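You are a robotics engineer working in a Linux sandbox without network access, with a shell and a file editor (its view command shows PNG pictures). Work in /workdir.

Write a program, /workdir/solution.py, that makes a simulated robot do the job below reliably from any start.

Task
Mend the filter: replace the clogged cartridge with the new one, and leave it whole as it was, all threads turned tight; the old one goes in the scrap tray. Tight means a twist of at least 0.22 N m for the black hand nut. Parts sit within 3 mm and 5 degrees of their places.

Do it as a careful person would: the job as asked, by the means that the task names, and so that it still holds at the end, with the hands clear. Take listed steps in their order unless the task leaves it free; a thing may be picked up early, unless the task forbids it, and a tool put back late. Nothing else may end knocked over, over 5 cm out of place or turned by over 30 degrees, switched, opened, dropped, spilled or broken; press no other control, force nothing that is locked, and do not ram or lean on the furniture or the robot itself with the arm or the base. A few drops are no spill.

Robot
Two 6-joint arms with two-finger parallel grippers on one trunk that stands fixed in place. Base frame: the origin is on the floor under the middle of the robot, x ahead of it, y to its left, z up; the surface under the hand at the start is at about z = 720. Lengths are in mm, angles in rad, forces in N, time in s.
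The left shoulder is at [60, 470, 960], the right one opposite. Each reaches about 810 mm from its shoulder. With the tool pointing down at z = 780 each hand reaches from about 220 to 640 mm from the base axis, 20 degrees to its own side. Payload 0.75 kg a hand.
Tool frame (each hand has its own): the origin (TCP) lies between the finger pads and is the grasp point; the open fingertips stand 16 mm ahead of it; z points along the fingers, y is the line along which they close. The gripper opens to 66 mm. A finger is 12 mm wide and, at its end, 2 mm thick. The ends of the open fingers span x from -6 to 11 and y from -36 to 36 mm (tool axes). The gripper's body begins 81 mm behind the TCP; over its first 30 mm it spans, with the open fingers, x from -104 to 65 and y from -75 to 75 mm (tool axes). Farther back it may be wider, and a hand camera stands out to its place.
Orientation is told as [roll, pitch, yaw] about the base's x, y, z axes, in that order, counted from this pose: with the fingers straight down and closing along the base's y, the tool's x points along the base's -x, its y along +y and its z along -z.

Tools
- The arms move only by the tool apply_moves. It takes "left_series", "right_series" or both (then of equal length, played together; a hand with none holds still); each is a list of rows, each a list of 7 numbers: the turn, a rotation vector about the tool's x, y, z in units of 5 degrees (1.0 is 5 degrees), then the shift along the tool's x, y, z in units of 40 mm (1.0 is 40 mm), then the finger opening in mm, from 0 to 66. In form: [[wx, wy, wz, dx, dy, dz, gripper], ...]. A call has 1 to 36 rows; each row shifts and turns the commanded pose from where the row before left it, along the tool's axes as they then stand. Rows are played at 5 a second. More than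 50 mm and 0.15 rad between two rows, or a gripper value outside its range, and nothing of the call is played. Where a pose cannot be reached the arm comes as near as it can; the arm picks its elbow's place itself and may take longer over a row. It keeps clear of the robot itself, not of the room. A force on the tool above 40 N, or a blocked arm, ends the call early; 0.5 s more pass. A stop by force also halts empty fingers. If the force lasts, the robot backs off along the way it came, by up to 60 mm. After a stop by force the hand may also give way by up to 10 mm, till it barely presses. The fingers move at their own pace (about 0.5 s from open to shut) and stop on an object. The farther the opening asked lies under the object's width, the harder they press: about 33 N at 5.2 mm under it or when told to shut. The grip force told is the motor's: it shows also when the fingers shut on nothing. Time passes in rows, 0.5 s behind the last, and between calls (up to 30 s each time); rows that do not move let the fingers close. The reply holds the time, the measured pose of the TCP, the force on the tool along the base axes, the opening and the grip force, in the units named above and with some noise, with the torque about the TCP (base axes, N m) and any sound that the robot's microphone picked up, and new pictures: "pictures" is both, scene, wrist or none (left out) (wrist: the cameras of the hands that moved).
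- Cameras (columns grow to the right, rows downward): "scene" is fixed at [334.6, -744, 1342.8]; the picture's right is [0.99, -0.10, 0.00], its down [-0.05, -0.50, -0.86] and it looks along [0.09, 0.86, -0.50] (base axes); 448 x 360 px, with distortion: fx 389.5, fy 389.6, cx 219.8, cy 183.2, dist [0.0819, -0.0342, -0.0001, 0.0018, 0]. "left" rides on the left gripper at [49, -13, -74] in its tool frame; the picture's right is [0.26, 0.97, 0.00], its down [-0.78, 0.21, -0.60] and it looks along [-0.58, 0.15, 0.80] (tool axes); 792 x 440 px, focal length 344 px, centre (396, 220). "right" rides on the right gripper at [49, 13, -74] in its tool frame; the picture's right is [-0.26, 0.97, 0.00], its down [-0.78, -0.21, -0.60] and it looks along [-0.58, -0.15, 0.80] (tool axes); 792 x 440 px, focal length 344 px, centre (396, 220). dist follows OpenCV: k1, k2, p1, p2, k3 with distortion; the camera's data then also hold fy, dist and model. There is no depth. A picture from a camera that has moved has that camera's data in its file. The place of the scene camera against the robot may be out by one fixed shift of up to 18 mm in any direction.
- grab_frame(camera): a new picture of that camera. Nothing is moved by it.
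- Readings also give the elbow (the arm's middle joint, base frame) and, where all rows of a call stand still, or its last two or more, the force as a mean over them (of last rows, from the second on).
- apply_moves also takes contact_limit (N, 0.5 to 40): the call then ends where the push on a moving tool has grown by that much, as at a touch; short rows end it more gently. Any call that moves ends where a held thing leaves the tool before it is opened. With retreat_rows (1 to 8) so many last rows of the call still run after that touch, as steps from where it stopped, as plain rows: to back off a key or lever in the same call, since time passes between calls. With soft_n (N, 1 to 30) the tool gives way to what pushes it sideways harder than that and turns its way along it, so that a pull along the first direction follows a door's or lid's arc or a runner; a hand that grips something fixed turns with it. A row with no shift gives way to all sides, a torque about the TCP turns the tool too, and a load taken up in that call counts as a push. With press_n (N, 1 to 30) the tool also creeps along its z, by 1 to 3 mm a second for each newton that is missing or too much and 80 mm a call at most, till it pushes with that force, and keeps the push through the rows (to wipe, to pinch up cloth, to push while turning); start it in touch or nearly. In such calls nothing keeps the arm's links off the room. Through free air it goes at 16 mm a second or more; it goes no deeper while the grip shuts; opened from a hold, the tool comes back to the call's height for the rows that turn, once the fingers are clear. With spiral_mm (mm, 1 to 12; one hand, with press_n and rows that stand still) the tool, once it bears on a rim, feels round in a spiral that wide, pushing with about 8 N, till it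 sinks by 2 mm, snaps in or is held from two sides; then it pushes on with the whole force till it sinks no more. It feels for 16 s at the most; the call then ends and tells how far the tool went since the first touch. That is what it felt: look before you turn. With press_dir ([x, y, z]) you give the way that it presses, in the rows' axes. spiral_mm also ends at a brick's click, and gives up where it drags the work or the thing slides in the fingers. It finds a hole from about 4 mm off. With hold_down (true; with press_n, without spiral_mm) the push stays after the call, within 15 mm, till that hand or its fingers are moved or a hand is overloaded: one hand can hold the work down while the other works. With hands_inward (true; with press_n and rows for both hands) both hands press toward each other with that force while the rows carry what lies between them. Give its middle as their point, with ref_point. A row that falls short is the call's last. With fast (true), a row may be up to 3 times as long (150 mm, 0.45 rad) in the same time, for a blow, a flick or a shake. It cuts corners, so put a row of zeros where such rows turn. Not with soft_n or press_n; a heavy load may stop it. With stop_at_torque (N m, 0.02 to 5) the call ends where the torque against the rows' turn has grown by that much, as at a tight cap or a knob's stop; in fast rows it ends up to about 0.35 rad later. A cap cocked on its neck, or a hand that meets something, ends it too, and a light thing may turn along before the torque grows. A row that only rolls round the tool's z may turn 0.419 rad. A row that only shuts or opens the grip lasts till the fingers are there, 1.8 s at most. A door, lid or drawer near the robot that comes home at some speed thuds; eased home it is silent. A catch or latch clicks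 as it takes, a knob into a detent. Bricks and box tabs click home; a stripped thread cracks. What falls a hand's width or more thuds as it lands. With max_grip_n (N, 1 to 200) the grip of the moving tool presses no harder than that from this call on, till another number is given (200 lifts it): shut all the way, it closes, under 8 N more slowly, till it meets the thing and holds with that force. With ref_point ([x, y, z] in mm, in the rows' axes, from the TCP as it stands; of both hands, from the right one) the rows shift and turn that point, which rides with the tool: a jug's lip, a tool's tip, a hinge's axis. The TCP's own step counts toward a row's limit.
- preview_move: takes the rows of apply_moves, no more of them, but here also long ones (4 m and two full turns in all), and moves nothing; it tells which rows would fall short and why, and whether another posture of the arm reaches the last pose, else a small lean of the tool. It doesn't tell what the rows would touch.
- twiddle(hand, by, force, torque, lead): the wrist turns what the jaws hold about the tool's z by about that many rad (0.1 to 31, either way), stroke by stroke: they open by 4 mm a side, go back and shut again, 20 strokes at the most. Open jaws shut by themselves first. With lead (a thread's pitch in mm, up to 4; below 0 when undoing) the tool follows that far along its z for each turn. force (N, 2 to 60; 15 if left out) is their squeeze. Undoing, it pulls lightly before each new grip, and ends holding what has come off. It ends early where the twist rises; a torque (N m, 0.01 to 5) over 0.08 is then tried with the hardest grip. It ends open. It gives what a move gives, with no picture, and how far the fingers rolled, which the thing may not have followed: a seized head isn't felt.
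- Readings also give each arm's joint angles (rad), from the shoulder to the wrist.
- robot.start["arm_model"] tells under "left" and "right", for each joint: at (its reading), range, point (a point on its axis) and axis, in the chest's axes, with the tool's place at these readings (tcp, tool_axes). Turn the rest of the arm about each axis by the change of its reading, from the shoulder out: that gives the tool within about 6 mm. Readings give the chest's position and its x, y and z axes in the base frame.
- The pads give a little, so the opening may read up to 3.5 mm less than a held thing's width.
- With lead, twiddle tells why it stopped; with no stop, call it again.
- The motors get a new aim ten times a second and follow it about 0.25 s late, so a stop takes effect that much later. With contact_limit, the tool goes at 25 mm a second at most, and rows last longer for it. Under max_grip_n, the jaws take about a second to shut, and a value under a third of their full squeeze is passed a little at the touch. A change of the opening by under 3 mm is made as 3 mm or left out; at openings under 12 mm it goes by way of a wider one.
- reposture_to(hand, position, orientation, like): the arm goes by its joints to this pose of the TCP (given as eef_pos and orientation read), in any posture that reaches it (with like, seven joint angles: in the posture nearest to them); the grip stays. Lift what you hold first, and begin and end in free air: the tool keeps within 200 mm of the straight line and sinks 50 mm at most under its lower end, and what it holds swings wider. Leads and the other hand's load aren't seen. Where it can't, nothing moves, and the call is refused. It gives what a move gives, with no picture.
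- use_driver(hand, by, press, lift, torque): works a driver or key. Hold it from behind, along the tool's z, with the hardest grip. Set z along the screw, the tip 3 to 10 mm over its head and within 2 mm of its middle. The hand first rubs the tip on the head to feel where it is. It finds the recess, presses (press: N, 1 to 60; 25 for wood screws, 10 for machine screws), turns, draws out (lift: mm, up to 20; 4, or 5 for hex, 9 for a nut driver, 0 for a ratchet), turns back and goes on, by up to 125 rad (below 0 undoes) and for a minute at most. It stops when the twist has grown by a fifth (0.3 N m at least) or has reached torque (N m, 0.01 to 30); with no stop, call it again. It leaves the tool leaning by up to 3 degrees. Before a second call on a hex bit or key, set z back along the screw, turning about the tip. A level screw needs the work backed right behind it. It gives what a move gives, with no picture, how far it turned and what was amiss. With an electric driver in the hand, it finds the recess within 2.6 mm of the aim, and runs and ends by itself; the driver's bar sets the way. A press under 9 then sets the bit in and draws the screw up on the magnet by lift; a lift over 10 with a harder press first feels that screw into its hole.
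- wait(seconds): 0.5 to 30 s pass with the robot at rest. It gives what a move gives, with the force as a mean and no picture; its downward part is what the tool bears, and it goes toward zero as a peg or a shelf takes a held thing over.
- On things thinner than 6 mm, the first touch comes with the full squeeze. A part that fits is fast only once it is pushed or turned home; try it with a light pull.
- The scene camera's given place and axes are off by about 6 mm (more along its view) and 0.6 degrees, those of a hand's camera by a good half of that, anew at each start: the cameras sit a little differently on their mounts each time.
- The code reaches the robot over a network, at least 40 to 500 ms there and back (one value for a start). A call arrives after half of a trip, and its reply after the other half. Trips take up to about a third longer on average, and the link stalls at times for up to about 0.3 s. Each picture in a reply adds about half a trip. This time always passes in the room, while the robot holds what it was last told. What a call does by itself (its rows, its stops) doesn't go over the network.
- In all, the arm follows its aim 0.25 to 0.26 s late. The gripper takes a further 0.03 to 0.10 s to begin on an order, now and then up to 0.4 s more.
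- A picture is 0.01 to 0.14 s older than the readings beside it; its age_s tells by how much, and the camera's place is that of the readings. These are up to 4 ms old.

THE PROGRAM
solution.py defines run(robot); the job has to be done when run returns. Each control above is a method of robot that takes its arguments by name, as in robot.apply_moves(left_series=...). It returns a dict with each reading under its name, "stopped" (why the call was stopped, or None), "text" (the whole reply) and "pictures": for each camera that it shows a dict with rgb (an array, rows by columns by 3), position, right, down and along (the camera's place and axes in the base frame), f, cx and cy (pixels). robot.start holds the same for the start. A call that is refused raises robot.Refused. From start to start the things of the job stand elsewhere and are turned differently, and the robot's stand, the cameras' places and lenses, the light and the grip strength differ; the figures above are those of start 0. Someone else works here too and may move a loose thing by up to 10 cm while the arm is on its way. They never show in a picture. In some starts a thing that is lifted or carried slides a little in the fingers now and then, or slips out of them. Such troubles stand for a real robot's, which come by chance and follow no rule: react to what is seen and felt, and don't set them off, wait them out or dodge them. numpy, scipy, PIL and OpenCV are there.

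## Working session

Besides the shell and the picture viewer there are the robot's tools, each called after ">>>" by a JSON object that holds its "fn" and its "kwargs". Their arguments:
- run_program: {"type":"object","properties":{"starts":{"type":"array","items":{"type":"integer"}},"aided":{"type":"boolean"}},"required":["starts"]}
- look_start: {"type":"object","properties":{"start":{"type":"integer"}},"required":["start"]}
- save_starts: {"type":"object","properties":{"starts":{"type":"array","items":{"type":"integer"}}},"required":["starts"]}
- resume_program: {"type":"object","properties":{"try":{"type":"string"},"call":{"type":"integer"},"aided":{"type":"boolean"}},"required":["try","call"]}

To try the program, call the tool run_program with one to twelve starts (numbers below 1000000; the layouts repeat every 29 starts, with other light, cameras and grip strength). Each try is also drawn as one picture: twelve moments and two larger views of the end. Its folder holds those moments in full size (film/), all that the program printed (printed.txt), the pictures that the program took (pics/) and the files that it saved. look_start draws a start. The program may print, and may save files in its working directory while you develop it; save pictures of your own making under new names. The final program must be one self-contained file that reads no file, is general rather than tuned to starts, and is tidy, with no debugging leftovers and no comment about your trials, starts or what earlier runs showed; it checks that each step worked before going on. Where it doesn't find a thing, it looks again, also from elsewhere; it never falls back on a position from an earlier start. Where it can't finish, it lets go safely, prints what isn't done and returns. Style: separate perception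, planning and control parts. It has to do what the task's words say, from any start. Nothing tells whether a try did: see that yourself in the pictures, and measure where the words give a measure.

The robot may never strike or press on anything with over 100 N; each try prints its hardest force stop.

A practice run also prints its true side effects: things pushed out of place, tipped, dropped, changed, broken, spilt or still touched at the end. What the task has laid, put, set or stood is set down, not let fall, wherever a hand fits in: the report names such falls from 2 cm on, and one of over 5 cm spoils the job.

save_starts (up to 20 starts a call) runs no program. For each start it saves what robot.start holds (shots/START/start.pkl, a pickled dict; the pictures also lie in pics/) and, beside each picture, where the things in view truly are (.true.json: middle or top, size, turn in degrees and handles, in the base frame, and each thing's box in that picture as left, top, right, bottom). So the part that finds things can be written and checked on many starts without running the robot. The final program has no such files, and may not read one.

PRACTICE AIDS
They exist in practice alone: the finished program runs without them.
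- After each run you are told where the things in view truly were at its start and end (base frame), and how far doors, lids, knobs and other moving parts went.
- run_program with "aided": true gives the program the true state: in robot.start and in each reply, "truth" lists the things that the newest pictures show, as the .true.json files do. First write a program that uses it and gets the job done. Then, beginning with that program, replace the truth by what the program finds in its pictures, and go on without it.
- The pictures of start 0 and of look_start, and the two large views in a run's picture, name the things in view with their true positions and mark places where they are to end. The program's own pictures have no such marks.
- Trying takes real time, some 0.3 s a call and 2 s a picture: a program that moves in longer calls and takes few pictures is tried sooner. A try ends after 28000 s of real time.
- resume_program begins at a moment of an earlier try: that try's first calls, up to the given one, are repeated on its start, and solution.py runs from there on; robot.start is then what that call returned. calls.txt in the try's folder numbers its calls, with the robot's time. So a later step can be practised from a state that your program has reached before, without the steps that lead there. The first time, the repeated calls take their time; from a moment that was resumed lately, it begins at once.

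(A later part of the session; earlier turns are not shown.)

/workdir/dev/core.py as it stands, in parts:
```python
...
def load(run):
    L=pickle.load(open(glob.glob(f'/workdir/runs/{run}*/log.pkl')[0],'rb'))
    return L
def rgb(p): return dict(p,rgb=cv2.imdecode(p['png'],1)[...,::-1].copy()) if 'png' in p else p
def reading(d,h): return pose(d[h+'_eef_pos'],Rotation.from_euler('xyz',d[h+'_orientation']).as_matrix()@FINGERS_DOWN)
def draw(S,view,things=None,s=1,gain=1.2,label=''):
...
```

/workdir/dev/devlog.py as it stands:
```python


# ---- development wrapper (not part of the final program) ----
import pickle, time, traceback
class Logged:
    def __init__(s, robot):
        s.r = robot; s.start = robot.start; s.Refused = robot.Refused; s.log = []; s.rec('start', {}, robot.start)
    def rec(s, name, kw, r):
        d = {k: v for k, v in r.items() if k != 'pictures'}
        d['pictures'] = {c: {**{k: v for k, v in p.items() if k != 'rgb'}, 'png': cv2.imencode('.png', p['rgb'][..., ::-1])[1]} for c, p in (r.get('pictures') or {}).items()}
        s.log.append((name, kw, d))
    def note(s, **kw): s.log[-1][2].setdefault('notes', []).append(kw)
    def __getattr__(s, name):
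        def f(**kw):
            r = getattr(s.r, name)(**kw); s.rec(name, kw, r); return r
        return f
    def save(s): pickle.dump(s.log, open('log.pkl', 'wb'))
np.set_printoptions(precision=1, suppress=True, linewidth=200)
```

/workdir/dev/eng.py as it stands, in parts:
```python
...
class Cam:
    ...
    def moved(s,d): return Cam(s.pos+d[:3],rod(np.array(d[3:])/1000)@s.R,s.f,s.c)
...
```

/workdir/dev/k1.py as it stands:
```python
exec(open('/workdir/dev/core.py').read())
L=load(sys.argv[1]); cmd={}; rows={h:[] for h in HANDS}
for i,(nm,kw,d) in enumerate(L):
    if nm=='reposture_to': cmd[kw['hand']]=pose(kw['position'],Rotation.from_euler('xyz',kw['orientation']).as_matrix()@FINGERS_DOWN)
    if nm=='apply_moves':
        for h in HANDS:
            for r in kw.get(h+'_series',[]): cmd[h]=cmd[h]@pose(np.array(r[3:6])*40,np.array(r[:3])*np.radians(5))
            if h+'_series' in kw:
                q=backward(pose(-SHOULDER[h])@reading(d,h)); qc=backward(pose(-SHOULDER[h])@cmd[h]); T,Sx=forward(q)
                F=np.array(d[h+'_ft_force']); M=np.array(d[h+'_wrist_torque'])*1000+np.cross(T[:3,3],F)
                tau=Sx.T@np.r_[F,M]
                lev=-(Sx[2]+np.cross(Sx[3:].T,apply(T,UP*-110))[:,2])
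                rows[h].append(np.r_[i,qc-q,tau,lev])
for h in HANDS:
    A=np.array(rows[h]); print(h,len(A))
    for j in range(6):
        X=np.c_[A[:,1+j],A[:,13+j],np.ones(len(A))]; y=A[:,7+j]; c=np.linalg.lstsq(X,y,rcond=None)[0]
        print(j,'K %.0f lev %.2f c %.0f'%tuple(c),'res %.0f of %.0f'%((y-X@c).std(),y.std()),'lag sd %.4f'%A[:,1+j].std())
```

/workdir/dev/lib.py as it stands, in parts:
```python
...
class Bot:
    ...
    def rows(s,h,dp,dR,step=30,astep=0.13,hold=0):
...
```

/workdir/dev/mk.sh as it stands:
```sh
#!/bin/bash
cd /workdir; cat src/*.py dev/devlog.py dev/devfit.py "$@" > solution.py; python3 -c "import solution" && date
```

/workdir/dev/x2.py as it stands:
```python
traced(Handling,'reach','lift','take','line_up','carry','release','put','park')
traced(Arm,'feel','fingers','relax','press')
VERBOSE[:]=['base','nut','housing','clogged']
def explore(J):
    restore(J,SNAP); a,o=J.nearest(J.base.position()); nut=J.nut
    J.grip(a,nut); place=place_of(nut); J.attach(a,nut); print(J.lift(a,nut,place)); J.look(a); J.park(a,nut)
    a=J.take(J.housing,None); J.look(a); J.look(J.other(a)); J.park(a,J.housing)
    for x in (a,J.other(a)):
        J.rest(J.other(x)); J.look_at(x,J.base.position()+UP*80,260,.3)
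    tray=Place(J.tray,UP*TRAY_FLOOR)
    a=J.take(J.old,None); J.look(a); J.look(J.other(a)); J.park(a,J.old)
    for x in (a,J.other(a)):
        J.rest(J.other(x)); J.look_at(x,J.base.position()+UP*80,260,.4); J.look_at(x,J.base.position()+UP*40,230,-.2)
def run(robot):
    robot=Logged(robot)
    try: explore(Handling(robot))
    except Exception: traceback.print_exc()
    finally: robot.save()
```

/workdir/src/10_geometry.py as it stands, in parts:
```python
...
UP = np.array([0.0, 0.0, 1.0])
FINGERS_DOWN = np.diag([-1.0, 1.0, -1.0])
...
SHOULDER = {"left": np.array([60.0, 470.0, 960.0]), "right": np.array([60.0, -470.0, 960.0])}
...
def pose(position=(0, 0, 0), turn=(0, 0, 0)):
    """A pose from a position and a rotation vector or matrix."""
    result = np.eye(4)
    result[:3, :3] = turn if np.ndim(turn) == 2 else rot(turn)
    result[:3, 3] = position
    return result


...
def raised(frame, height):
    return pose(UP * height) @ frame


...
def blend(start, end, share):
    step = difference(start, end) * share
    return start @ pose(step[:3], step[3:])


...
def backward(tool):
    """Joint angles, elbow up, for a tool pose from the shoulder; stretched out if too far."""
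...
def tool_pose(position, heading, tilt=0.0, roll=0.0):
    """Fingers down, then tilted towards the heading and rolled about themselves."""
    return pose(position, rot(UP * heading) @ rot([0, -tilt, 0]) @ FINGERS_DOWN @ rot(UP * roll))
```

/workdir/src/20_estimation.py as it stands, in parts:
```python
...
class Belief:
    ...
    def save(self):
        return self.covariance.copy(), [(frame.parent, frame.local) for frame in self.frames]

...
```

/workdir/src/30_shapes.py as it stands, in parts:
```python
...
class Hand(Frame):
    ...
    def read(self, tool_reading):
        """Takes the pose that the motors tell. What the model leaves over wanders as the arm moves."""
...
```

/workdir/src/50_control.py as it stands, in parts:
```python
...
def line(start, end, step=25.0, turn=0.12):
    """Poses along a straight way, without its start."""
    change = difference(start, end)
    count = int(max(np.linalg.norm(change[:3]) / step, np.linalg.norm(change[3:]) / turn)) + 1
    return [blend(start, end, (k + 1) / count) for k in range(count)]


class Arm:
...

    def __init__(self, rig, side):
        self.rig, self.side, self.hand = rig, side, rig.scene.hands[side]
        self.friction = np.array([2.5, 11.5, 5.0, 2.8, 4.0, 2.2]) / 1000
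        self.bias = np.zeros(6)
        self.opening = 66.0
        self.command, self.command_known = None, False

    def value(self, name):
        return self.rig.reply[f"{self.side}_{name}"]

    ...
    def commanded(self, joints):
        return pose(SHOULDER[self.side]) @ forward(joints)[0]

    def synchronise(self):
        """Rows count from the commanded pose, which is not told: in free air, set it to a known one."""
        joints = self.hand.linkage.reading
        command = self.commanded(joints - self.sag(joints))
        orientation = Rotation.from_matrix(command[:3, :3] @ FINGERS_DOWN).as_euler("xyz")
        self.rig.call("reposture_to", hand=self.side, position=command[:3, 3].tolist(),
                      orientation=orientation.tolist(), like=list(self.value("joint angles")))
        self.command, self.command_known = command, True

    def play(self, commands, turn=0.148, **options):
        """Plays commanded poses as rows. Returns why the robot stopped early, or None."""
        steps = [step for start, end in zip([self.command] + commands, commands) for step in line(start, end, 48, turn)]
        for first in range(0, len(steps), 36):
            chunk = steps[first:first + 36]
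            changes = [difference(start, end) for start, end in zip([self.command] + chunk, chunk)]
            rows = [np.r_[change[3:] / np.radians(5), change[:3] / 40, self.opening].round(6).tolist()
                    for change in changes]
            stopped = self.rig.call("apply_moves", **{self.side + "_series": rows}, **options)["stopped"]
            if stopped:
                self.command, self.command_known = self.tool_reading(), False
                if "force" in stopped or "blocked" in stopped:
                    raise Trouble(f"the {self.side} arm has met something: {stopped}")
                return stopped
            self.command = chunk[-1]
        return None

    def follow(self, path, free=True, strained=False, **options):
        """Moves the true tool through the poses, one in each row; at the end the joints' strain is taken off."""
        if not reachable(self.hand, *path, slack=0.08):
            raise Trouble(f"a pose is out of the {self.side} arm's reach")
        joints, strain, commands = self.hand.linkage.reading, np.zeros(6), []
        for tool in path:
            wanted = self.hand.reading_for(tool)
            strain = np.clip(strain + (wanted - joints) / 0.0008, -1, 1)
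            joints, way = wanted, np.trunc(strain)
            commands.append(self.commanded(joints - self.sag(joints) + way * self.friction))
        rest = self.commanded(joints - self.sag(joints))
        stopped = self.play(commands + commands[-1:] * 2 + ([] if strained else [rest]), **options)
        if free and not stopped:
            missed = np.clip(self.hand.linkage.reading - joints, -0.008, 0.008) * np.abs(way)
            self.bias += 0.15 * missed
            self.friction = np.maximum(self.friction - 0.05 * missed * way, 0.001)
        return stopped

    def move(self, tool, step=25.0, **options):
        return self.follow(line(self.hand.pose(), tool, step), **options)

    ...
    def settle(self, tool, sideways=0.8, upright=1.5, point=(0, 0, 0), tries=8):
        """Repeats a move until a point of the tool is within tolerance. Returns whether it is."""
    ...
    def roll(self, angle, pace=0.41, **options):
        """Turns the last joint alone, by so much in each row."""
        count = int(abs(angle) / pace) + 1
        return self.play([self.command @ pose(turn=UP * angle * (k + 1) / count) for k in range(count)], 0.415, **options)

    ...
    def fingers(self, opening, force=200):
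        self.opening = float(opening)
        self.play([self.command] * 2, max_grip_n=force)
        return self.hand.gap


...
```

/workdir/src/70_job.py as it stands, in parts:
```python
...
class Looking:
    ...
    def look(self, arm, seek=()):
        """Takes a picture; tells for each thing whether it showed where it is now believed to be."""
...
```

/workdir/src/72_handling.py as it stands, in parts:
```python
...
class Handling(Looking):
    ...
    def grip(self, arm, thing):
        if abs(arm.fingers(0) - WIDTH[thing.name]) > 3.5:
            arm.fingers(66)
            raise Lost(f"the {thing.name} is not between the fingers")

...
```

>>> {"fn": "resume_program", "kwargs": {"try": "014_start25", "call": 245, "aided": true}}

```text
start 25: the program ran to its end; ended at 536 s after 4 calls; force stops 0; side effects: filter nut is still touched; picture: runs/015_start25/film.png
truly, at the start (base frame, mm): water filter base middle [388.0, -113.0, 797.0], turned -107.0 degrees; new cartridge middle [519.0, -47.0, 770.0], turned -173.0 degrees; clear filter housing middle [392.0, -69.0, 805.0], turned -107.0 degrees; black hand nut middle [392.0, -69.0, 877.0], turned -107.0 degrees; clogged cartridge middle [392.0, -69.0, 804.0], turned -107.0 degrees; filter scrap top [560.0, 140.0, 724.0], turned -87.0 degrees; scrap tray middle [560.0, 140.0, 737.0], turned -87.0 degrees
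truly, at the end (base frame, mm): water filter base middle [385.0, -113.0, 797.0], turned -100.0 degrees; new cartridge middle [519.0, -47.0, 770.0], turned -173.0 degrees; clear filter housing middle [383.0, -69.0, 805.0], turned -100.0 degrees; black hand nut middle [383.0, -69.0, 885.0], turned -16.0 degrees; clogged cartridge middle [383.0, -69.0, 804.0], turned -100.0 degrees; filter scrap top [560.0, 140.0, 724.0], turned -87.0 degrees; scrap tray middle [560.0, 140.0, 737.0], turned -87.0 degrees; leaflet middle [812.0, -7.0, 853.0], turned -86.0 degrees
#1 fingers 0.00 -> 35.7 [388.5 -73.3 891.6] Fz 0.0 Tz -0.1 gap 35.7 q5 2.611 
#1 t530 > lift right nut 
    < lift False
False
#3 r base 183 0.61 1.5 | nut 80 0.60 0.8   [nut [  0.3   0.5 150.2] lean 0.3]
      T water fil [ 385. -112.  797.] y-100.0 t0 | clear fil [-0.7 -0.2 85. ] y-100.0 t0 | black han [  0.3  -1.2 165. ] y-16.0 t0 | clogged c [-0.7 -1.2 84. ] y-100.0 t0 |
#3 t532 > park right nut
#3 t532 > put right nut 
#3 t532 > carry right nut 
Traceback (most recent call last):
  File "solution.py", line 1361, in run
    try: explore(Handling(robot))
         ~~~~~~~^^^^^^^^^^^^^^^^^
  File "solution.py", line 1351, in explore
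    J.grip(a,nut); place=place_of(nut); J.attach(a,nut); print(J.lift(a,nut,place)); J.look(a); J.park(a,nut)
                                                                                                ~~~~~~^^^^^^^
  File "solution.py", line 1324, in g
    r=f(s,*a,**k)
  File "solution.py", line 1268, in park
    self.put(arm, thing, place)
    ~~~~~~~~^^^^^^^^^^^^^^^^^^^
  File "solution.py", line 1324, in g
    r=f(s,*a,**k)
  File "solution.py", line 1262, in put
    if abs(self.carry(arm, thing, place)) > 2.5:
           ~~~~~~~~~~^^^^^^^^^^^^^^^^^^^
  File "solution.py", line 1324, in g
    r=f(s,*a,**k)
  File "solution.py", line 1231, in carry
    self.travel(arm, within_reach(arm.hand, raised(arm.hand.pose(), max(0, CARRY_LEVEL - thing.position()[2]))))
    ~~~~~~~~~~~^^^^^^^^^^^^^^^^^^^^^^^^^^^^^^^^^^^^^^^^^^^^^^^^^^^^^^^^^^^^^^^^^^^^^^^^^^^^^^^^^^^^^^^^^^^^^^^^^
  File "solution.py", line 1079, in travel
    return self.go(arm, self.planner.route(arm.hand, goal))
           ~~~~~~~^^^^^^^^^^^^^^^^^^^^^^^^^^^^^^^^^^^^^^^^^
  File "solution.py", line 1073, in go
    raise Trouble(f"the {arm.side} hand has no free way")
<run_path>.Trouble: the right hand has no free way
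```

```bash
cd /workdir; python3 - <<'E'
exec(open('/workdir/dev/core.py').read())
L=load('015')
for nm,kw,d in L: print(nm,d.get('right_eef_pos'),d.get('right_joint angles'),d.get('right_ft_force'),d.get('stopped'),[np.round(r,3).tolist() for r in kw.get('right_series',[])])
E
```

```text
start [384.0, -74.0, 894.6] [0.871, 0.625, 0.0, 1.197, 0.037, 1.333, 2.611] [10.4, 12.5, 1.4] None []
apply_moves [383.9, -74.0, 894.6] [0.871, 0.625, 0.0, 1.197, 0.038, 1.333, 2.611] [7.9, 8.5, 0.0] None [[0.0, 0.0, 0.0, 0.0, 0.0, 0.0, 0.0], [0.0, 0.0, 0.0, 0.0, 0.0, 0.0, 0.0]]
apply_moves [383.7, -74.1, 894.5] [0.871, 0.618, 0.0, 1.21, 0.038, 1.319, 2.646] [2.5, 2.0, -0.6] None [[-0.089, 0.11, 0.511, 0.006, 0.027, 0.036, 0.0], [0.001, 0.0, -0.003, 0.0, -0.003, -0.067, 0.0], [0.001, 0.0, -0.003, 0.0, -0.003, -0.067, 0.0], [-0.0, 0.0, 0.0, 0.0, 0.0, 0.0, 0.0], [0.0, 0.0, 0.0, 0.0, 0.0, 0.0, 0.0], [0.071, -0.124, 0.007, -0.028, -0.008, 0.184, 0.0]]
grab_frame None None None None []
apply_moves [383.5, -74.3, 894.7] [0.871, 0.618, 0.0, 1.21, 0.038, 1.321, 2.646] [0.9, 2.0, 0.1] None []
```

```bash
cd /workdir; cat >> dev/k1.py <<'E'
A=np.array(rows['right'])
for r in A[::5]: print(int(r[0]),r[1:7]*1000, len(L[int(r[0])][1]['right_series']))
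E
python3 dev/k1.py 014 | tail -39
```

```text
5 K 25 lev 0.00 c 6 res 46 of 46 lag sd 0.0134
6 [-1.6 -1.  -4.1  2.  -3.1 -3.9] 11
24 [  1.6  -0.8 -11.3  -1.2   2.2   6.2] 13
35 [ -1.  -17.2 -20.6  -1.5  11.7  -0.4] 9
40 [  1.1 -14.8 -20.4  -1.    7.6   2.6] 4
47 [ -1.1 -13.7 -19.9   1.9   4.6  -4.5] 4
52 [ -1.1 -15.6 -14.3  -0.4   9.8  -1.6] 4
57 [  0.7 -14.5 -14.6   1.6   1.7   2.3] 2
62 [ -0.7 -14.5 -17.4  -1.1  10.2   5.6] 5
67 [ -1.2 -13.7 -15.7   1.6   6.7   1.6] 2
73 [ -0.9 -15.6 -22.3   1.1  12.9  -2.5] 12
78 [ -0.2 -15.  -15.2  -0.9   5.6 -29.1] 4
83 [ -0.8 -13.5 -17.8   0.1   5.6 -11.9] 4
88 [ -1.  -14.6 -15.8   0.3   3.6  -2.1] 4
95 [ -0.1 -13.5 -17.8  -0.6   8.6   1. ] 4
101 [  0.  -14.  -18.6  -0.    6.   -2.6] 2
108 [ -0.5 -15.4 -14.1   0.6   5.    1.9] 1
114 [  0.  -16.8 -18.6   1.2  11.6  -0.3] 4
119 [ -6.2 -14.2 -21.1   0.8  10.  -12.8] 6
126 [  0.8 -12.7 -25.8  -0.3  16.8  -3.5] 36
132 [  3.1 -14.7 -19.3   0.    9.5 -22.2] 36
139 [ -0.3 -15.6 -18.8   0.7  10.6 -10.7] 2
145 [  1.1 -15.9 -17.7  -0.5   5.   -8.9] 4
150 [  1.1 -17.  -19.5   0.1  14.9 -10.1] 2
157 [  0.4 -15.3 -19.6   0.   11.9 -12.4] 1
163 [ -0.6 -24.  -18.8   3.5  12.7 -18.4] 4
168 [ -0.3 -23.4 -20.8   2.6  19.7 -19.9] 4
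174 [  0.3 -24.4 -24.7   1.3  21.6 -17.6] 4
180 [ -0.1 -24.2 -26.8   3.5  17.  -27.6] 8
186 [ -3.3 -18.3 -27.1   1.1  23.9 -33.4] 36
193 [  0.1 -23.3 -17.4   0.7  11.5 -19.6] 2
199 [  0.5 -24.9 -23.2   0.4  21.2 -26. ] 4
204 [ -3.8 -18.  -31.7  -0.1  29.3 -33.2] 36
211 [ -0.2 -22.2 -28.9  -2.4  24.8 -26.7] 2
217 [  0.9 -24.4 -26.3   1.4  28.9 -29.7] 4
223 [ -0.2 -22.4 -30.2   2.9  30.  -35.8] 4
229 [  0.2 -23.1 -34.8   1.3  30.1 -41.1] 8
235 [  0.9 -22.9 -31.4   0.4  29.1 -36. ] 2
242 [  0.1 -22.9 -28.3   0.9  24.1 -36.2] 1
```

```bash
cd /workdir; cat >> dev/k1.py <<'E'
print('---')
for r in A:
    i=int(r[0])
    if 148<=i<=184: R=np.array(L[i][1]['right_series']); print(i,r[1:7]*1000, len(R),'sum',R[:,:6].sum(0)*[87,87,87,40,40,40],'g',R[-1,6],L[i][2]['right_joint angles'],L[i][2]['text'][:60].replace('\n',' ') if not L[i][2]['text'].startswith('clock') else '')
E
python3 dev/k1.py 014 | sed -n '/---/,$p'
```

```text
---
148 [  0.9 -16.7 -19.3   3.4   9.  -15.4] 4 sum [-0.2  0.3 -1.1  0.1 -0.  -0.3] g 50.0 [0.864, 0.632, 0.0, 1.192, 0.037, 1.332, 2.604] 
149 [ -0.3 -15.4 -21.5   0.1  15.2 -11.5] 4 sum [ 0.1  0.6 -0.9  0.  -0.1 -0.1] g 50.0 [0.866, 0.632, 0.0, 1.192, 0.04, 1.328, 2.601] 
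150 [  1.1 -17.  -19.5   0.1  14.9 -10.1] 2 sum [0. 0. 0. 0. 0. 0.] g 0.0 [0.864, 0.632, 0.0, 1.194, 0.04, 1.326, 2.599] 
151 [ -1.2 -26.5 -21.6   0.2  17.3 -25.7] 36 sum [    8.6     3.8 -4787.7     2.1     0.9    -6.2] g 0.0 [0.866, 0.63, 0.0, 1.192, 0.038, 1.328, -2.189] 
152 [  0.3 -12.8 -25.3  -2.6  17.7 -19.2] 6 sum [  -4.1   -6.9 -395.1    0.2    0.2    6. ] g 0.0 [0.864, 0.628, 0.0, 1.196, 0.042, 1.325, -2.592] 
154 [ -0.1 -18.2 -24.4   0.9  19.2 -14. ] 4 sum [ 4.5  1.1 10.1 -0.7 -0.3 -2.7] g 0.0 [0.864, 0.628, 0.0, 1.196, 0.042, 1.325, -2.588] 
156 [ -0.1 -15.3 -19.2   0.9  11.1 -14. ] 4 sum [-0.1  0.   0.3  0.1  0.1  3. ] g 0.0 [0.864, 0.628, 0.0, 1.196, 0.042, 1.325, -2.588] 
157 [  0.4 -15.3 -19.6   0.   11.9 -12.4] 1 sum [ 0.1  0.1  4.  -0.1 -0.  -0.1] g 0.0 [0.864, 0.628, 0.0, 1.196, 0.042, 1.325, -2.585] 
158 [  0.5 -14.9 -19.9   0.   11.9 -12.2] 2 sum [0. 0. 0. 0. 0. 0.] g 50.0 [0.864, 0.628, 0.0, 1.196, 0.042, 1.325, -2.585] 
159 [ -0.4 -22.7 -17.2   1.9  12.4  -9.9] 36 sum [ -26.1   -7.6 4539.3    0.9   -1.5   -0.7] g 50.0 [0.866, 0.637, 0.0, 1.189, 0.038, 1.333, 1.967] 
160 [ -0.3 -22.6 -19.2   1.1  14.8 -14.1] 8 sum [  0.    0.  628.7   0.    0.    0. ] g 50.0 [0.866, 0.637, 0.0, 1.192, 0.038, 1.33, 2.602] 
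162 [  0.9 -23.7 -19.    0.7  18.9 -13.5] 4 sum [ 0.4  0.1 -0.9 -0.3 -0.3 -0.2] g 50.0 [0.866, 0.635, 0.0, 1.194, 0.037, 1.326, 2.602] 
163 [ -0.6 -24.  -18.8   3.5  12.7 -18.4] 4 sum [ 0.   0.  -0.5 -0.2 -0.1 -0.6] g 50.0 [0.866, 0.635, 0.0, 1.194, 0.037, 1.332, 2.604] 
164 [ -0.7 -25.  -17.9   1.2  11.6 -19. ] 4 sum [-0.5  0.8 -1.1 -0.1  0.  -0.6] g 50.0 [0.866, 0.635, 0.0, 1.194, 0.038, 1.332, 2.604] 
165 [ -0.8 -24.6 -19.8   2.   14.7 -19.2] 4 sum [-0.5  0.9 -1.1 -0.  -0.  -0.5] g 50.0 [0.866, 0.634, 0.0, 1.194, 0.037, 1.332, 2.604] 
166 [ -0.1 -23.7 -19.1  -0.3  12.1 -17.9] 4 sum [-0.4  0.7 -0.9 -0.1 -0.1 -0.5] g 50.0 [0.866, 0.632, 0.0, 1.192, 0.038, 1.335, 2.604] 
167 [ -0.8 -23.5 -21.8   3.2  19.6 -20. ] 4 sum [-0.5  0.5 -0.6 -0.  -0.  -0.3] g 50.0 [0.866, 0.632, 0.0, 1.194, 0.037, 1.328, 2.604] 
168 [ -0.3 -23.4 -20.8   2.6  19.7 -19.9] 4 sum [ 0.1  0.6 -0.7 -0.1 -0.1 -0.3] g 50.0 [0.866, 0.632, 0.0, 1.192, 0.037, 1.328, 2.604] 
169 [ -0.6 -25.3 -16.9   1.5  12.6 -15.8] 4 sum [ 0.4 -0.3 -0.6 -0.2 -0.2 -0.3] g 50.0 [0.866, 0.632, 0.0, 1.192, 0.038, 1.333, 2.597] 
170 [  1.6 -22.6 -22.1  -0.7  18.4 -12.9] 2 sum [0. 0. 0. 0. 0. 0.] g 0.0 [0.864, 0.63, 0.0, 1.194, 0.04, 1.33, 2.595] 
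171 [ -2.8 -19.6 -23.1   1.3  23.  -28. ] 36 sum [   -7.5     3.6 -4791.2     0.3     3.5     0.3] g 0.0 [0.867, 0.627, 0.0, 1.197, 0.04, 1.326, -2.197] 
172 [ -1.3 -19.7 -23.1  -1.1  18.  -19.1] 6 sum [   2.2    3.8 -394.     0.7   -0.4   -0.1] g 0.0 [0.866, 0.627, 0.0, 1.197, 0.042, 1.326, -2.601] 
174 [  0.3 -24.4 -24.7   1.3  21.6 -17.6] 4 sum [ 3.4  1.   2.2 -0.9 -0.9 -2.8] g 0.0 [0.866, 0.627, 0.0, 1.199, 0.042, 1.326, -2.599] 
176 [  0.2 -18.1 -25.4   1.7  20.7 -19.6] 4 sum [-0.1  0.   0.3  0.1  0.1  3. ] g 0.0 [0.866, 0.623, 0.0, 1.203, 0.04, 1.321, -2.597] 
177 [ -0.5 -20.7 -21.1   2.4  16.1 -16.6] 1 sum [2.  4.1 3.9 0.  0.2 0. ] g 0.0 [0.866, 0.621, 0.0, 1.206, 0.042, 1.318, -2.597] 
178 [ -0.2 -19.6 -29.7  -0.3  25.3 -19.4] 2 sum [0. 0. 0. 0. 0. 0.] g 50.0 [0.866, 0.621, 0.0, 1.213, 0.044, 1.309, -2.595] 
179 [ -0.2 -24.9 -27.6   1.7  20.6 -23.8] 36 sum [ -13.5  -22.3 4551.8    0.1    2.3   -1.5] g 50.0 [0.866, 0.63, 0.0, 1.199, 0.038, 1.328, 1.976] 
180 [ -0.1 -24.2 -26.8   3.5  17.  -27.6] 8 sum [  0.    0.  627.1   0.    0.    0. ] g 50.0 [0.866, 0.63, 0.0, 1.199, 0.037, 1.332, 2.609] 
182 [  0.5 -22.8 -26.9   0.7  21.9 -24.6] 4 sum [ 0.9  0.2 -1.5  0.2 -0.  -0. ] g 50.0 [0.866, 0.628, 0.0, 1.197, 0.04, 1.326, 2.604] 
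183 [  0.4 -21.2 -17.    3.1  16.1 -22.8] 4 sum [-0.1  0.1 -1.3 -0.  -0.1 -0.5] g 50.0 [0.866, 0.628, 0.0, 1.183, 0.037, 1.337, 2.602] 
184 [  0.3 -24.1 -18.5  -1.   14.4 -22.7] 4 sum [ 0.4 -0.7 -0.6 -0.4 -0.2  0.1] g 50.0 [0.866, 0.63, 0.0, 1.19, 0.042, 1.335, 2.602] 
```

```bash
cd /workdir; cat > dev/x3.py <<'E'
def explore(J):
    a=J.arms['right']; a.synchronise(); T=tool_pose((390,-150,990),0.77,0); a.move(T); a.synchronise()
    def qc(): return backward(pose(-SHOULDER['right'])@a.command)
    def eq(tag):
        q0=qc(); out=[]
        for s in (1,-1):
            a.play([a.commanded(q0+s*d*np.array([1,1,-1,1,1,1])) for d in (.02,.04,.03,.02,.01,0,0)]); out.append(qc()-a.hand.linkage.reading)
        print(tag,'lag',(out[0]+out[1])*500,'half',(out[0]-out[1])*500,'t',J.rig.reply['clock'])
    eq('start'); eq('again'); eq('again')
    for k in range(2):
        a.roll(2.5); a.roll(-5); a.roll(5); a.roll(-5); a.roll(2.5); eq('pure rolls')
    for k in range(2):
        for _ in range(15): a.roll(0.0005)
        eq('tiny')
    q0=qc()
    for k in range(2):
        for _ in range(10): a.play([a.commanded(q0+np.array([2.5,11,-5,3,4,2.2])/1000)]*2+[a.commanded(q0)])
        eq('leads')
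    for k in range(2):
        for r in (2.5,-2.5,-2.5,2.5): C=a.command; a.play([C@pose((0,0,-.02*i),UP*r*i/20) for i in range(1,21)]+[C@pose(turn=UP*r)])
        eq('mixed rolls')
    for k in range(2):
        C=a.command
        for _ in range(3): a.play(line(C,pose((-60,-150,60))@C)); a.play(line(a.command,C))
        eq('long')
    for _ in range(4): a.fingers(0); a.fingers(50)
    eq('fingers'); a.synchronise(); eq('sync')
def run(robot):
    robot=Logged(robot)
    try: explore(Handling(robot))
    except Exception: traceback.print_exc()
    finally: robot.save()
E
dev/mk.sh dev/x3.py
```

```text
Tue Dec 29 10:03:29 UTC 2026
```

>>> {"fn": "run_program", "kwargs": {"starts": [25]}}

```text
start 25: the program ran to its end; ended at 237 s after 122 calls; force stops 0; side effects: none; picture: runs/016_start25/film.png
truly, at the start (base frame, mm): water filter base middle [388.0, -113.0, 797.0], turned -107.0 degrees; new cartridge middle [519.0, -47.0, 770.0], turned -173.0 degrees; clear filter housing middle [392.0, -69.0, 805.0], turned -107.0 degrees; black hand nut middle [392.0, -69.0, 877.0], turned -107.0 degrees; clogged cartridge middle [392.0, -69.0, 804.0], turned -107.0 degrees; filter scrap top [560.0, 140.0, 724.0], turned -87.0 degrees; scrap tray middle [560.0, 140.0, 737.0], turned -87.0 degrees
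truly, at the end (base frame, mm): water filter base middle [388.0, -113.0, 797.0], turned -107.0 degrees; new cartridge middle [519.0, -47.0, 770.0], turned -173.0 degrees; clear filter housing middle [392.0, -69.0, 805.0], turned -107.0 degrees; black hand nut middle [392.0, -69.0, 877.0], turned -107.0 degrees; clogged cartridge middle [392.0, -69.0, 804.0], turned -107.0 degrees; filter scrap top [560.0, 140.0, 724.0], turned -87.0 degrees; scrap tray middle [560.0, 140.0, 737.0], turned -87.0 degrees
start lag [  0.1 -18.4  -9.9  -0.5   1.2   2.6] half [ -1.1 -16.4  10.5  -2.5  -6.1  -1.9] t 9.0
again lag [ -2.3 -17.2 -12.5   2.    3.2  -1.1] half [ -1.9 -15.1   6.7  -3.   -2.1   0.4] t 13.3
again lag [  0.4 -20.5  -7.4  -0.5  -1.6   2.9] half [ -1.5 -11.1   4.2  -4.5  -0.6  -2.1] t 17.7
pure rolls lag [  0.6 -18.5 -10.8  -0.5   1.8   3.1] half [ -0.5 -17.4  12.6  -2.5  -6.7   2.8] t 36.5
pure rolls lag [  1.  -21.9  -5.2   1.5  -2.5   2.3] half [ -1.  -14.4   8.5  -3.5  -5.6  -0.7] t 55.5
tiny lag [ -1.  -19.  -11.5   1.    3.    1.3] half [ -2.2 -12.6   8.3  -1.1  -5.1   0.4] t 74.5
tiny lag [  1.3 -19.1 -11.7   1.4   2.7   4.6] half [ -2.2 -12.6   6.2  -2.6  -1.6  -3. ] t 93.6
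leads lag [ -0.1 -14.6 -21.8   1.5   7.4   2.7] half [ -1.8 -14.9  10.9  -2.7  -9.9  -0. ] t 112.0
leads lag [ -1.6 -16.  -17.1   0.9   4.6   0.8] half [ -1.3 -15.7   9.2  -4.2  -6.   -2.9] t 130.4
mixed rolls lag [ -2.3 -13.9 -25.6   3.   12.9  -1.2] half [ -1.3 -12.5   4.5  -3.2  -2.4   2.1] t 154.7
mixed rolls lag [  1.1 -18.5 -26.   -0.6  16.    2.6] half [ -1.2 -15.8   9.7  -2.7  -6.4   0.1] t 179.0
long lag [  0.1 -17.5 -27.2   0.9  18.2   1.5] half [ -2.4 -12.5   6.8  -1.2  -4.7  -3.3] t 196.4
long lag [  1.  -15.9 -27.3   1.9  16.7   2.2] half [ -4.3 -14.6   9.6  -0.2  -7.5  -3.3] t 214.1
fingers lag [  0.5 -12.  -38.3   1.   25.8   1.9] half [ -3.5 -15.3  12.   -1.2  -7.2  -2.4] t 231.1
sync lag [  1.5 -16.8 -10.   -0.1  -0.1   3.9] half [ -2.6 -15.9  12.2  -3.1  -8.3  -3.2] t 236.5
```

```bash
cd /workdir; cat > dev/k2.py <<'E'
exec(open('/workdir/dev/core.py').read())
L=load(sys.argv[1]); cmd={}; h='right'
for i,(nm,kw,d) in enumerate(L):
    if nm=='reposture_to' and kw['hand']==h: C=pose(kw['position'],Rotation.from_euler('xyz',kw['orientation']).as_matrix()@FINGERS_DOWN)
    if nm=='apply_moves' and h+'_series' in kw:
        for r in kw[h+'_series']: C=C@pose(np.array(r[3:6])*40,np.array(r[:3])*np.radians(5))
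        T=reading(d,h); q=backward(pose(-SHOULDER[h])@T); qc=backward(pose(-SHOULDER[h])@C)
        if any(int(a)<=i<=int(b) for a,b in (x.split('-') for x in sys.argv[2:])): print(i,len(kw[h+'_series']),kw[h+'_series'][-1][6],'lag',(qc-q)*1000,'xyz',C[:3,3]-T[:3,3],'F',d[h+'_ft_force'],d['text'][:80].replace('\n',' ') if not d['text'].startswith('clock') else '')
E
python3 dev/k2.py 016 56-95 108-122
```

```text
56 7 66.0 lag [ -0.9 -31.7  -5.4  -1.2   1.2   1.6] xyz [ 0.4 -0.5 16.3] F [13.0, 13.2, 2.4] 
57 7 66.0 lag [  3.6  -6.4 -17.9   4.1   4.3   7.6] xyz [0.4 3.8 8.4] F [-10.9, -10.3, -5.2] 
58 3 66.0 lag [  2.7 -16.6 -13.3   2.    1.9   5. ] xyz [ 0.3  2.6 11.7] F [1.9, 1.3, -0.9] 
59 3 66.0 lag [  2.6 -16.6  -9.4   0.    0.9   7.1] xyz [ 0.1  1.8 10.5] F [0.9, 1.6, 0.2] 
60 3 66.0 lag [  1.  -17.   -8.   -0.   -4.    4.4] xyz [ 1.1  1.7 10.3] F [-6.9, -6.6, -4.1] 
61 3 66.0 lag [  1.1 -16.8 -12.    0.    3.8   5.5] xyz [ 0.6  1.3 11.4] F [7.8, 7.4, 2.7] 
62 3 66.0 lag [  0.7 -17.4 -11.1  -0.   -0.5   5.1] xyz [ 1.2  1.6 11.4] F [-4.7, -3.8, -3.4] 
63 3 66.0 lag [  0.7 -17.4 -10.8   2.   -0.9   5. ] xyz [ 0.9  1.9 11.3] F [-6.6, -6.3, -4.7] 
64 3 66.0 lag [  0.7 -17.1 -11.3   2.    3.3   4.9] xyz [ 0.4  1.4 11.3] F [6.1, 4.6, 2.9] 
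65 3 66.0 lag [ -0.2 -17.  -11.4   2.    1.4   4. ] xyz [ 1.   1.4 11.3] F [-4.3, -4.7, -3.2] 
66 3 66.0 lag [  0.6 -17.4 -10.4  -0.    0.8   5.1] xyz [ 0.9  1.3 11.2] F [6.9, 6.3, 2.0] 
67 3 66.0 lag [  0.3 -17.5 -10.7  -0.    1.2   4.8] xyz [ 1.   1.2 11.3] F [8.2, 7.8, 2.7] 
68 7 66.0 lag [ -1.9 -29.5 -10.9  -1.3  -2.6   2.7] xyz [ 2.2  0.6 16.9] F [13.4, 13.0, 3.1] 
69 7 66.0 lag [  1.7   0.3 -32.7   4.2  17.3   2.7] xyz [1.7 3.9 9.7] F [-10.3, -10.7, -5.0] 
70 3 66.0 lag [  1.7 -10.7 -15.    2.   -1.3   2.9] xyz [1.5 3.1 9.5] F [-9.8, -10.1, -4.7] 
71 3 66.0 lag [  1.1 -11.8 -14.    2.   -1.2   2.3] xyz [1.5 2.7 9.7] F [-8.2, -8.3, -3.7] 
72 3 66.0 lag [  1.  -12.9 -13.1  -0.   -1.1   2.4] xyz [1.6 2.2 9.9] F [-5.5, -5.3, -2.2] 
73 3 66.0 lag [ -0.3 -12.3 -12.9   0.    0.2   1.2] xyz [1.8 1.6 9.6] F [1.5, 1.5, 0.5] 
74 3 66.0 lag [ -0.6 -14.8 -14.1   2.    0.9  -2.4] xyz [ 1.7  1.8 11.1] F [3.8, 3.3, 1.2] 
75 3 66.0 lag [ -0.5 -16.  -11.6   0.1   5.6  -2. ] xyz [ 0.8  0.5 10.9] F [7.7, 7.8, 3.2] 
76 3 66.0 lag [ -0.4 -17.3 -10.9  -1.1  -0.7  -0.9] xyz [ 1.7  1.1 11.3] F [2.6, 3.6, 1.1] 
77 3 66.0 lag [ -0.8 -15.7 -13.4   2.    3.1  -2.6] xyz [ 1.3  1.3 11.3] F [2.3, 3.3, 1.7] 
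78 3 66.0 lag [  0.1 -16.1 -12.8  -0.1   0.9  -1.5] xyz [ 1.5  1.5 11.3] F [3.4, 4.6, 0.6] 
79 3 66.0 lag [ -0.4 -16.2 -14.3  -0.1   1.5   0.1] xyz [ 1.8  1.5 11.8] F [-2.3, -0.1, -3.4] 
80 7 66.0 lag [ -2.9 -31.6  -7.9  -3.3  -1.4  -2.1] xyz [ 2.1 -0.7 17. ] F [11.9, 11.9, 1.3] 
81 7 66.0 lag [ -0.3  -0.3 -26.4   5.2  10.6   3.6] xyz [2.1 3.3 8.1] F [-9.5, -8.8, -3.7] 
82 21 66.0 lag [ -0.   -3.8 -21.3  -0.5   6.9   1.5] xyz [2.4 2.2 8.2] F [-2.7, -2.9, 0.3] 
83 21 66.0 lag [  0.   -6.1 -20.9   0.1   8.9  -2.6] xyz [1.9 1.9 9.1] F [-3.1, -1.5, -0.2] 
84 21 66.0 lag [  0.3  -8.6 -19.    1.2   9.6  -7.2] xyz [1.2 1.7 9.7] F [2.9, 2.3, 3.0] 
85 21 66.0 lag [ -0.1  -7.3 -22.6   2.1  13.9   4.1] xyz [ 1.2  1.7 10.2] F [4.1, 4.6, 4.4] 
86 7 66.0 lag [ -3.6 -26.3 -21.1  -0.2  10.5   0.9] xyz [ 2.5  0.1 18.5] F [12.5, 12.9, 2.6] 
87 7 66.0 lag [ -1.1  -1.4 -30.    6.2  15.3  -3.3] xyz [2.1 3.1 9.7] F [-10.3, -10.4, -4.4] 
88 21 66.0 lag [  0.2  -4.6 -25.8  -1.3  11.6   4.8] xyz [2.5 2.2 9.9] F [-6.2, -6.1, -2.0] 
89 21 66.0 lag [  0.   -7.5 -23.7   0.1  11.2  -4.5] xyz [ 2.   2.  10.6] F [-7.7, -7.2, -2.6] 
90 21 66.0 lag [ -0.   -9.  -22.4  -2.1  15.8   1.9] xyz [ 1.4  0.8 10.9] F [-2.0, -2.1, -0.7] 
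91 21 66.0 lag [ -0.9  -7.3 -29.4   2.1  20.6   3.4] xyz [ 1.6  1.6 12.2] F [-0.7, 0.8, 0.3] 
92 7 66.0 lag [ -0.1 -34.3 -16.2  -3.3   9.6   2.6] xyz [ 1.  -0.  20.7] F [10.4, 10.4, 1.1] 
93 7 66.0 lag [  2.3  -2.7 -35.7   2.1  22.4   2.5] xyz [ 1.5  3.5 12. ] F [-10.1, -10.6, -4.8] 
94 7 66.0 lag [  0.3 -17.3 -21.7   2.5  23.2  -1.2] xyz [-1.8 -0.4 12.1] F [9.4, 5.2, 2.7] 
95 7 66.0 lag [  4.7  -1.4 -35.7  -1.9  19.1   5.3] xyz [ 1.8  4.2 11.4] F [-9.8, -10.2, -5.0] 
108 7 66.0 lag [ -3.4 -30.5 -17.7   1.8   9.2  -1.1] xyz [ 1.7 -0.  19.4] F [12.5, 12.9, 2.0] 
109 7 66.0 lag [  5.3  -1.3 -36.9   2.1  24.2   5.6] xyz [ 0.5  4.5 11.7] F [-6.5, -7.5, -2.8] 
110 2 0.0 lag [  3.4  -4.9 -32.9   2.1  17.9   3.6] xyz [ 1.3  4.  12.2] F [-8.9, -9.2, -3.8] 
111 2 50.0 lag [  3.2  -5.2 -32.3   2.1  17.4   3.4] xyz [ 1.3  3.9 12.1] F [-3.0, -2.2, -1.8] 
112 2 0.0 lag [  3.8  -5.1 -32.3   0.1  17.5   4.2] xyz [ 1.4  3.8 12.1] F [-0.6, -0.3, 0.7] 
113 2 50.0 lag [  3.4  -5.9 -31.1   2.1  17.    3.6] xyz [ 1.1  3.8 12.1] F [-3.2, -1.8, -2.2] 
114 2 0.0 lag [  3.9  -5.9 -31.2   0.1  17.1   4.4] xyz [ 1.2  3.7 12.1] F [-1.0, -0.1, -0.6] 
115 2 50.0 lag [  3.9  -5.9 -31.2   0.1  17.1   4.4] xyz [ 1.2  3.7 12.1] F [-0.6, -1.0, -0.2] 
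116 2 0.0 lag [  4.   -6.  -31.4   2.1  17.3   4.2] xyz [ 0.9  4.  12.2] F [3.9, 3.5, 1.7] 
117 2 50.0 lag [  3.5  -5.7 -31.8   2.1  17.5   3.7] xyz [ 1.1  3.9 12.2] F [-2.5, -2.4, -2.2] 
118 7 50.0 lag [ -3.  -27.3 -26.3  -0.2  18.7  -0.5] xyz [ 2.  -0.  20.5] F [12.4, 12.6, 2.3] 
119 7 50.0 lag [  4.    3.3 -50.3   2.2  33.    4.2] xyz [ 2.   5.1 13.6] F [-10.5, -10.8, -4.9] 
121 7 50.0 lag [ -1.1 -32.7   2.2  -3.2  -8.4   0.7] xyz [ 0.9 -0.7 14.3] F [12.4, 13.0, 2.2] 
122 7 50.0 lag [  4.1  -0.9 -22.3   3.    8.2   7.1] xyz [0.8 4.2 7.1] F [-9.5, -9.9, -4.3] 
```

```bash
cd /workdir; cat > dev/k3.py <<'E'
exec(open('/workdir/dev/core.py').read())
h='right'
def replay(L,lim,mode):
    out=[]
    for i,(nm,kw,d) in enumerate(L):
        if nm=='reposture_to' and kw['hand']==h: C=pose(kw['position'],Rotation.from_euler('xyz',kw['orientation']).as_matrix()@FINGERS_DOWN)
        if nm=='apply_moves' and h+'_series' in kw:
            for r in kw[h+'_series']: C=C@pose(np.array(r[3:6])*40,np.array(r[:3])*np.radians(5))
            T=reading(d,h); q=backward(pose(-SHOULDER[h])@T); qc=backward(pose(-SHOULDER[h])@C); e=C[:3,3]-T[:3,3]; n=np.linalg.norm(e)
            out.append(np.r_[i,(qc-q)*1000,e,n])
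            if n>lim:
                if mode=='pos': C=C.copy(); C[:3,3]=T[:3,3]+e*lim/n
                if mode=='all': C=blend(T,C,lim/n)
                if mode=='rot': C=pose(T[:3,3]+e*lim/n,T[:3,:3])
    return np.array(out)
L=load('014')
for lim in (12,13,14,15,16,99):
  for mode in ('pos','all','rot')[:3 if lim<99 else 1]:
    A=replay(L,lim,mode); print(lim,mode,*[A[(A[:,0]>a)&(A[:,0]<b)][:,[2,3,5,6,9]].mean(0) for a,b in ((34,90),(100,150),(150,200),(200,246))])
L=load('016')
for lim in (12,13,14,15,16,99):
    A=replay(L,lim,'pos'); print(lim,A[[len(L[int(i)][1]['right_series'])==7 for i in A[:,0]]][:,9])
E
python3 dev/k3.py
```

```text
12 pos [-14.8  -4.3  -6.3  -2.3   8.9] [-15.2  -6.2  -2.8  -7.6   9.6] [-21.1   6.  -10.9 -21.3   9.1] [-22.2   5.3  -8.7 -34.    9.8]
12 all [-10.7 -11.7   3.2  -2.1   8.9] [-10.2 -15.2   8.5  -7.1   9.7] [-10.9 -12.   10.9 -13.6   9.1] [ -9.5 -17.   17.5 -23.    9.8]
12 rot [  2.8 -35.4  33.4  -1.4   8.9] [  1.1 -35.5  34.6  -3.    9.8] [  1.1 -33.4  37.3   5.7   9.2] [ -0.9 -32.2  35.8   4.8   9.9]
13 pos [-14.9  -7.6  -3.   -2.2   9.9] [-15.3  -9.4   0.5  -7.4  10.6] [-21.2   2.8  -7.6 -21.2  10.1] [-22.3   2.1  -5.4 -33.9  10.8]
13 all [-12.1 -12.5   3.4  -2.    9.9] [-11.6 -16.    8.8  -7.   10.6] [-12.3 -12.9  11.3 -14.   10.1] [-10.9 -18.   18.  -23.5  10.8]
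13 rot [  2.8 -38.8  36.8  -1.3   9.9] [  1.1 -38.8  37.9  -2.9  10.8] [  1.  -36.6  40.6   5.8  10.1] [ -0.9 -35.5  39.1   5.   10.8]
14 pos [-14.9 -10.8   0.3  -2.1  10.9] [-15.4 -12.6   3.8  -7.3  11.6] [-21.3  -0.3  -4.3 -21.1  11.1] [-22.3  -1.1  -2.1 -33.8  11.8]
14 all [-13.4 -13.5   3.9  -2.   10.9] [-12.9 -17.1   9.3  -7.1  11.6] [-13.6 -13.9  11.9 -14.4  11.1] [-12.2 -19.   18.7 -24.   11.8]
14 rot [  2.3 -41.3  39.2  -1.2  10.9] [  1.  -42.1  41.3  -2.8  11.7] [  1.  -39.8  43.9   5.9  11.1] [ -1.  -38.7  42.4   5.1  11.8]
15 pos [-14.9 -14.    3.6  -2.1  11.8] [-15.4 -16.    7.1  -7.3  12.6] [-21.3  -3.6  -1.  -21.   12. ] [-22.4  -4.4   1.2 -33.7  12.8]
15 all [-14.5 -14.9   4.6  -2.1  11.8] [-14.  -18.4  10.   -7.1  12.6] [-14.8 -15.2  12.7 -14.7  12. ] [-13.3 -20.3  19.5 -24.5  12.8]
15 rot [  2.4 -44.6  42.5  -1.2  11.8] [  1.1 -45.5  44.6  -2.8  12.7] [  0.9 -43.1  47.2   6.   12.1] [ -1.  -42.1  45.7   5.1  12.8]
16 pos [-14.9 -15.4   4.9  -2.1  12.2] [-15.3 -18.9  10.   -7.2  13.4] [-21.3  -7.    2.3 -20.9  13. ] [-22.3  -7.9   4.5 -33.6  13.8]
16 all [-14.9 -15.4   4.9  -2.1  12.2] [-14.9 -19.6  10.8  -7.1  13.4] [-15.9 -16.5  13.6 -15.1  13. ] [-14.5 -21.6  20.4 -25.   13.7]
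16 rot [-14.9 -15.4   4.9  -2.1  12.2] [ -4.3 -38.2  32.5  -2.7  13.4] [  2.9 -49.5  51.7   6.   13. ] [  1.1 -48.8  50.9   3.8  13.7]
99 pos [-14.9 -15.4   4.9  -2.1  12.2] [-15.2 -20.1  11.1  -7.2  13.7] [-21.6 -22.3  17.9 -20.5  17.6] [-22.4 -30.3  27.  -32.9  20.4]
12 [15.9  3.2 12.8  2.  10.8  3.1  3.4  3.9 11.3  2.8  3.   2.8 11.   2.8 10.8  4.1 11.5  3.6 12.1  4.6 11.9  3.  13.4  3.  14.   3.3  3.4  2.7  4.   3.1  2.5  3.6 11.3  3.8  3.8  2.6  2.4  4.   2.7
  3.1 10.7  3.  11.8  4.9 14.3  4.8]
13 [15.9  4.2 13.8  3.  11.8  4.1  4.4  4.9 12.3  3.8  4.   3.8 12.   3.8 11.8  5.1 12.5  4.6 13.1  5.6 12.9  4.  14.4  4.  15.   4.3  4.4  3.7  5.   4.1  3.5  4.6 12.3  4.8  4.8  3.6  3.4  5.   3.7
  4.1 11.7  4.  12.8  5.9 14.3  5.8]
14 [15.9  5.2 14.8  4.  12.8  5.1  5.4  5.9 13.3  4.8  5.   4.8 13.   4.8 12.8  6.1 13.5  5.6 14.1  6.6 13.9  5.  15.4  5.  16.   5.3  5.4  4.7  6.   5.1  4.5  5.6 13.3  5.8  5.8  4.6  4.4  6.   4.7
  5.1 12.7  5.  13.8  6.9 14.3  6.8]
15 [15.9  6.2 15.8  5.  13.8  6.1  6.4  6.9 14.3  5.8  6.   5.8 14.   5.8 13.8  7.1 14.5  6.6 15.1  7.6 14.9  6.  16.4  6.  17.   6.3  6.4  5.7  7.   6.1  5.5  6.6 14.3  6.8  6.8  5.6  5.4  7.   5.7
  6.1 13.7  6.  14.8  7.9 14.3  7.1]
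16 [15.9  7.1 16.7  6.  14.8  7.1  7.4  7.9 15.3  6.8  7.   6.8 15.   6.8 14.8  8.1 15.5  7.6 16.1  8.6 15.9  7.  17.4  7.1 18.1  7.3  7.4  6.7  8.   7.1  6.5  7.6 15.3  7.8  7.8  6.6  6.4  8.   6.7
  7.1 14.7  7.  15.8  8.9 14.3  7.1]
99 [15.9  7.1 16.7  6.8 15.6  7.9  8.2  8.7 16.1  7.6  7.8  7.6 15.8  7.6 15.6  8.9 16.3  8.4 16.9  9.7 17.   8.1 18.5  9.7 20.7 12.  12.1 11.4 12.7 11.8 11.2 12.3 20.  12.5 12.5 11.3 11.1 12.7 11.4
 11.8 19.4 11.7 20.5 13.6 14.3  7.1]
```

```bash
cd /workdir; python3 - <<'E'
def sub(f,a,b):
    s=open(f).read(); assert s.count(a)==1,(f,a,s.count(a)); open(f,'w').write(s.replace(a,b))
f='src/50_control.py'
sub(f,'''    def __init__(self, rig, side):
        self.rig, self.side, self.hand = rig, side, rig.scene.hands[side]
        self.friction = np.array([2.5, 11.5, 5.0, 2.8, 4.0, 2.2]) / 1000
        self.bias = np.zeros(6)
''','''    LEASH = 15.0  # between calls the robot keeps its command this near to the measured place
    SCATTER = np.array([1.0, 2.5, 3.0, 1.2, 3.0, 2.0]) / 1000  # of where a joint comes to rest

    def __init__(self, rig, side):
        self.rig, self.side, self.hand = rig, side, rig.scene.hands[side]
        self.friction = np.array([2.5, 12.0, 6.0, 2.8, 4.5, 2.2]) / 1000
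        self.bias = np.zeros(6)
        self.doubt = np.tile(np.diag([1.0, 0.5]), (6, 1, 1))  # of each joint's bias and friction, in scatters
''')
sub(f,'line(start, end, 48, turn)','line(start, end, 42, turn)')
sub(f,'''            self.command = chunk[-1]
''','''            lag = chunk[-1][:3, 3] - self.value("eef_pos")
            self.command = pose(lag * min(self.LEASH / max(np.linalg.norm(lag), 1) - 1, 0)) @ chunk[-1]
''')
sub(f,'''            missed = np.clip(self.hand.linkage.reading - joints, -0.008, 0.008) * np.abs(way)
            self.bias += 0.15 * missed
            self.friction = np.maximum(self.friction - 0.05 * missed * way, 0.001)
        return stopped
''','''            self.learn(np.clip(self.hand.linkage.reading - joints, -3 * self.SCATTER, 3 * self.SCATTER), way)
        return stopped

    def learn(self, missed, way):
        """Recursive least squares for the bias and the friction of each joint that has just moved."""
        for joint in np.flatnonzero(way):
            row, doubt = np.array([1.0, -way[joint]]), self.doubt[joint] + np.diag([0.025, 0.004])
            gain = doubt @ row / (1 + row @ doubt @ row)
            self.doubt[joint] = doubt - np.outer(gain, row @ doubt)
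            self.bias[joint] += gain[0] * missed[joint]
            self.friction[joint] = max(self.friction[joint] + gain[1] * missed[joint], 0.001)
''')
f='dev/x2.py'
sub(f,"    J.grip(a,nut);","    a.synchronise(); T=a.hand.pose(); a.move(raised(T,25)); a.settle(raised(T,25)); a.move(T); a.settle(T); J.look(a)\n    J.grip(a,nut);")
E
dev/mk.sh dev/snapdata.py dev/x2.py
```

```text
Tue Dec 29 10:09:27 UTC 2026
```

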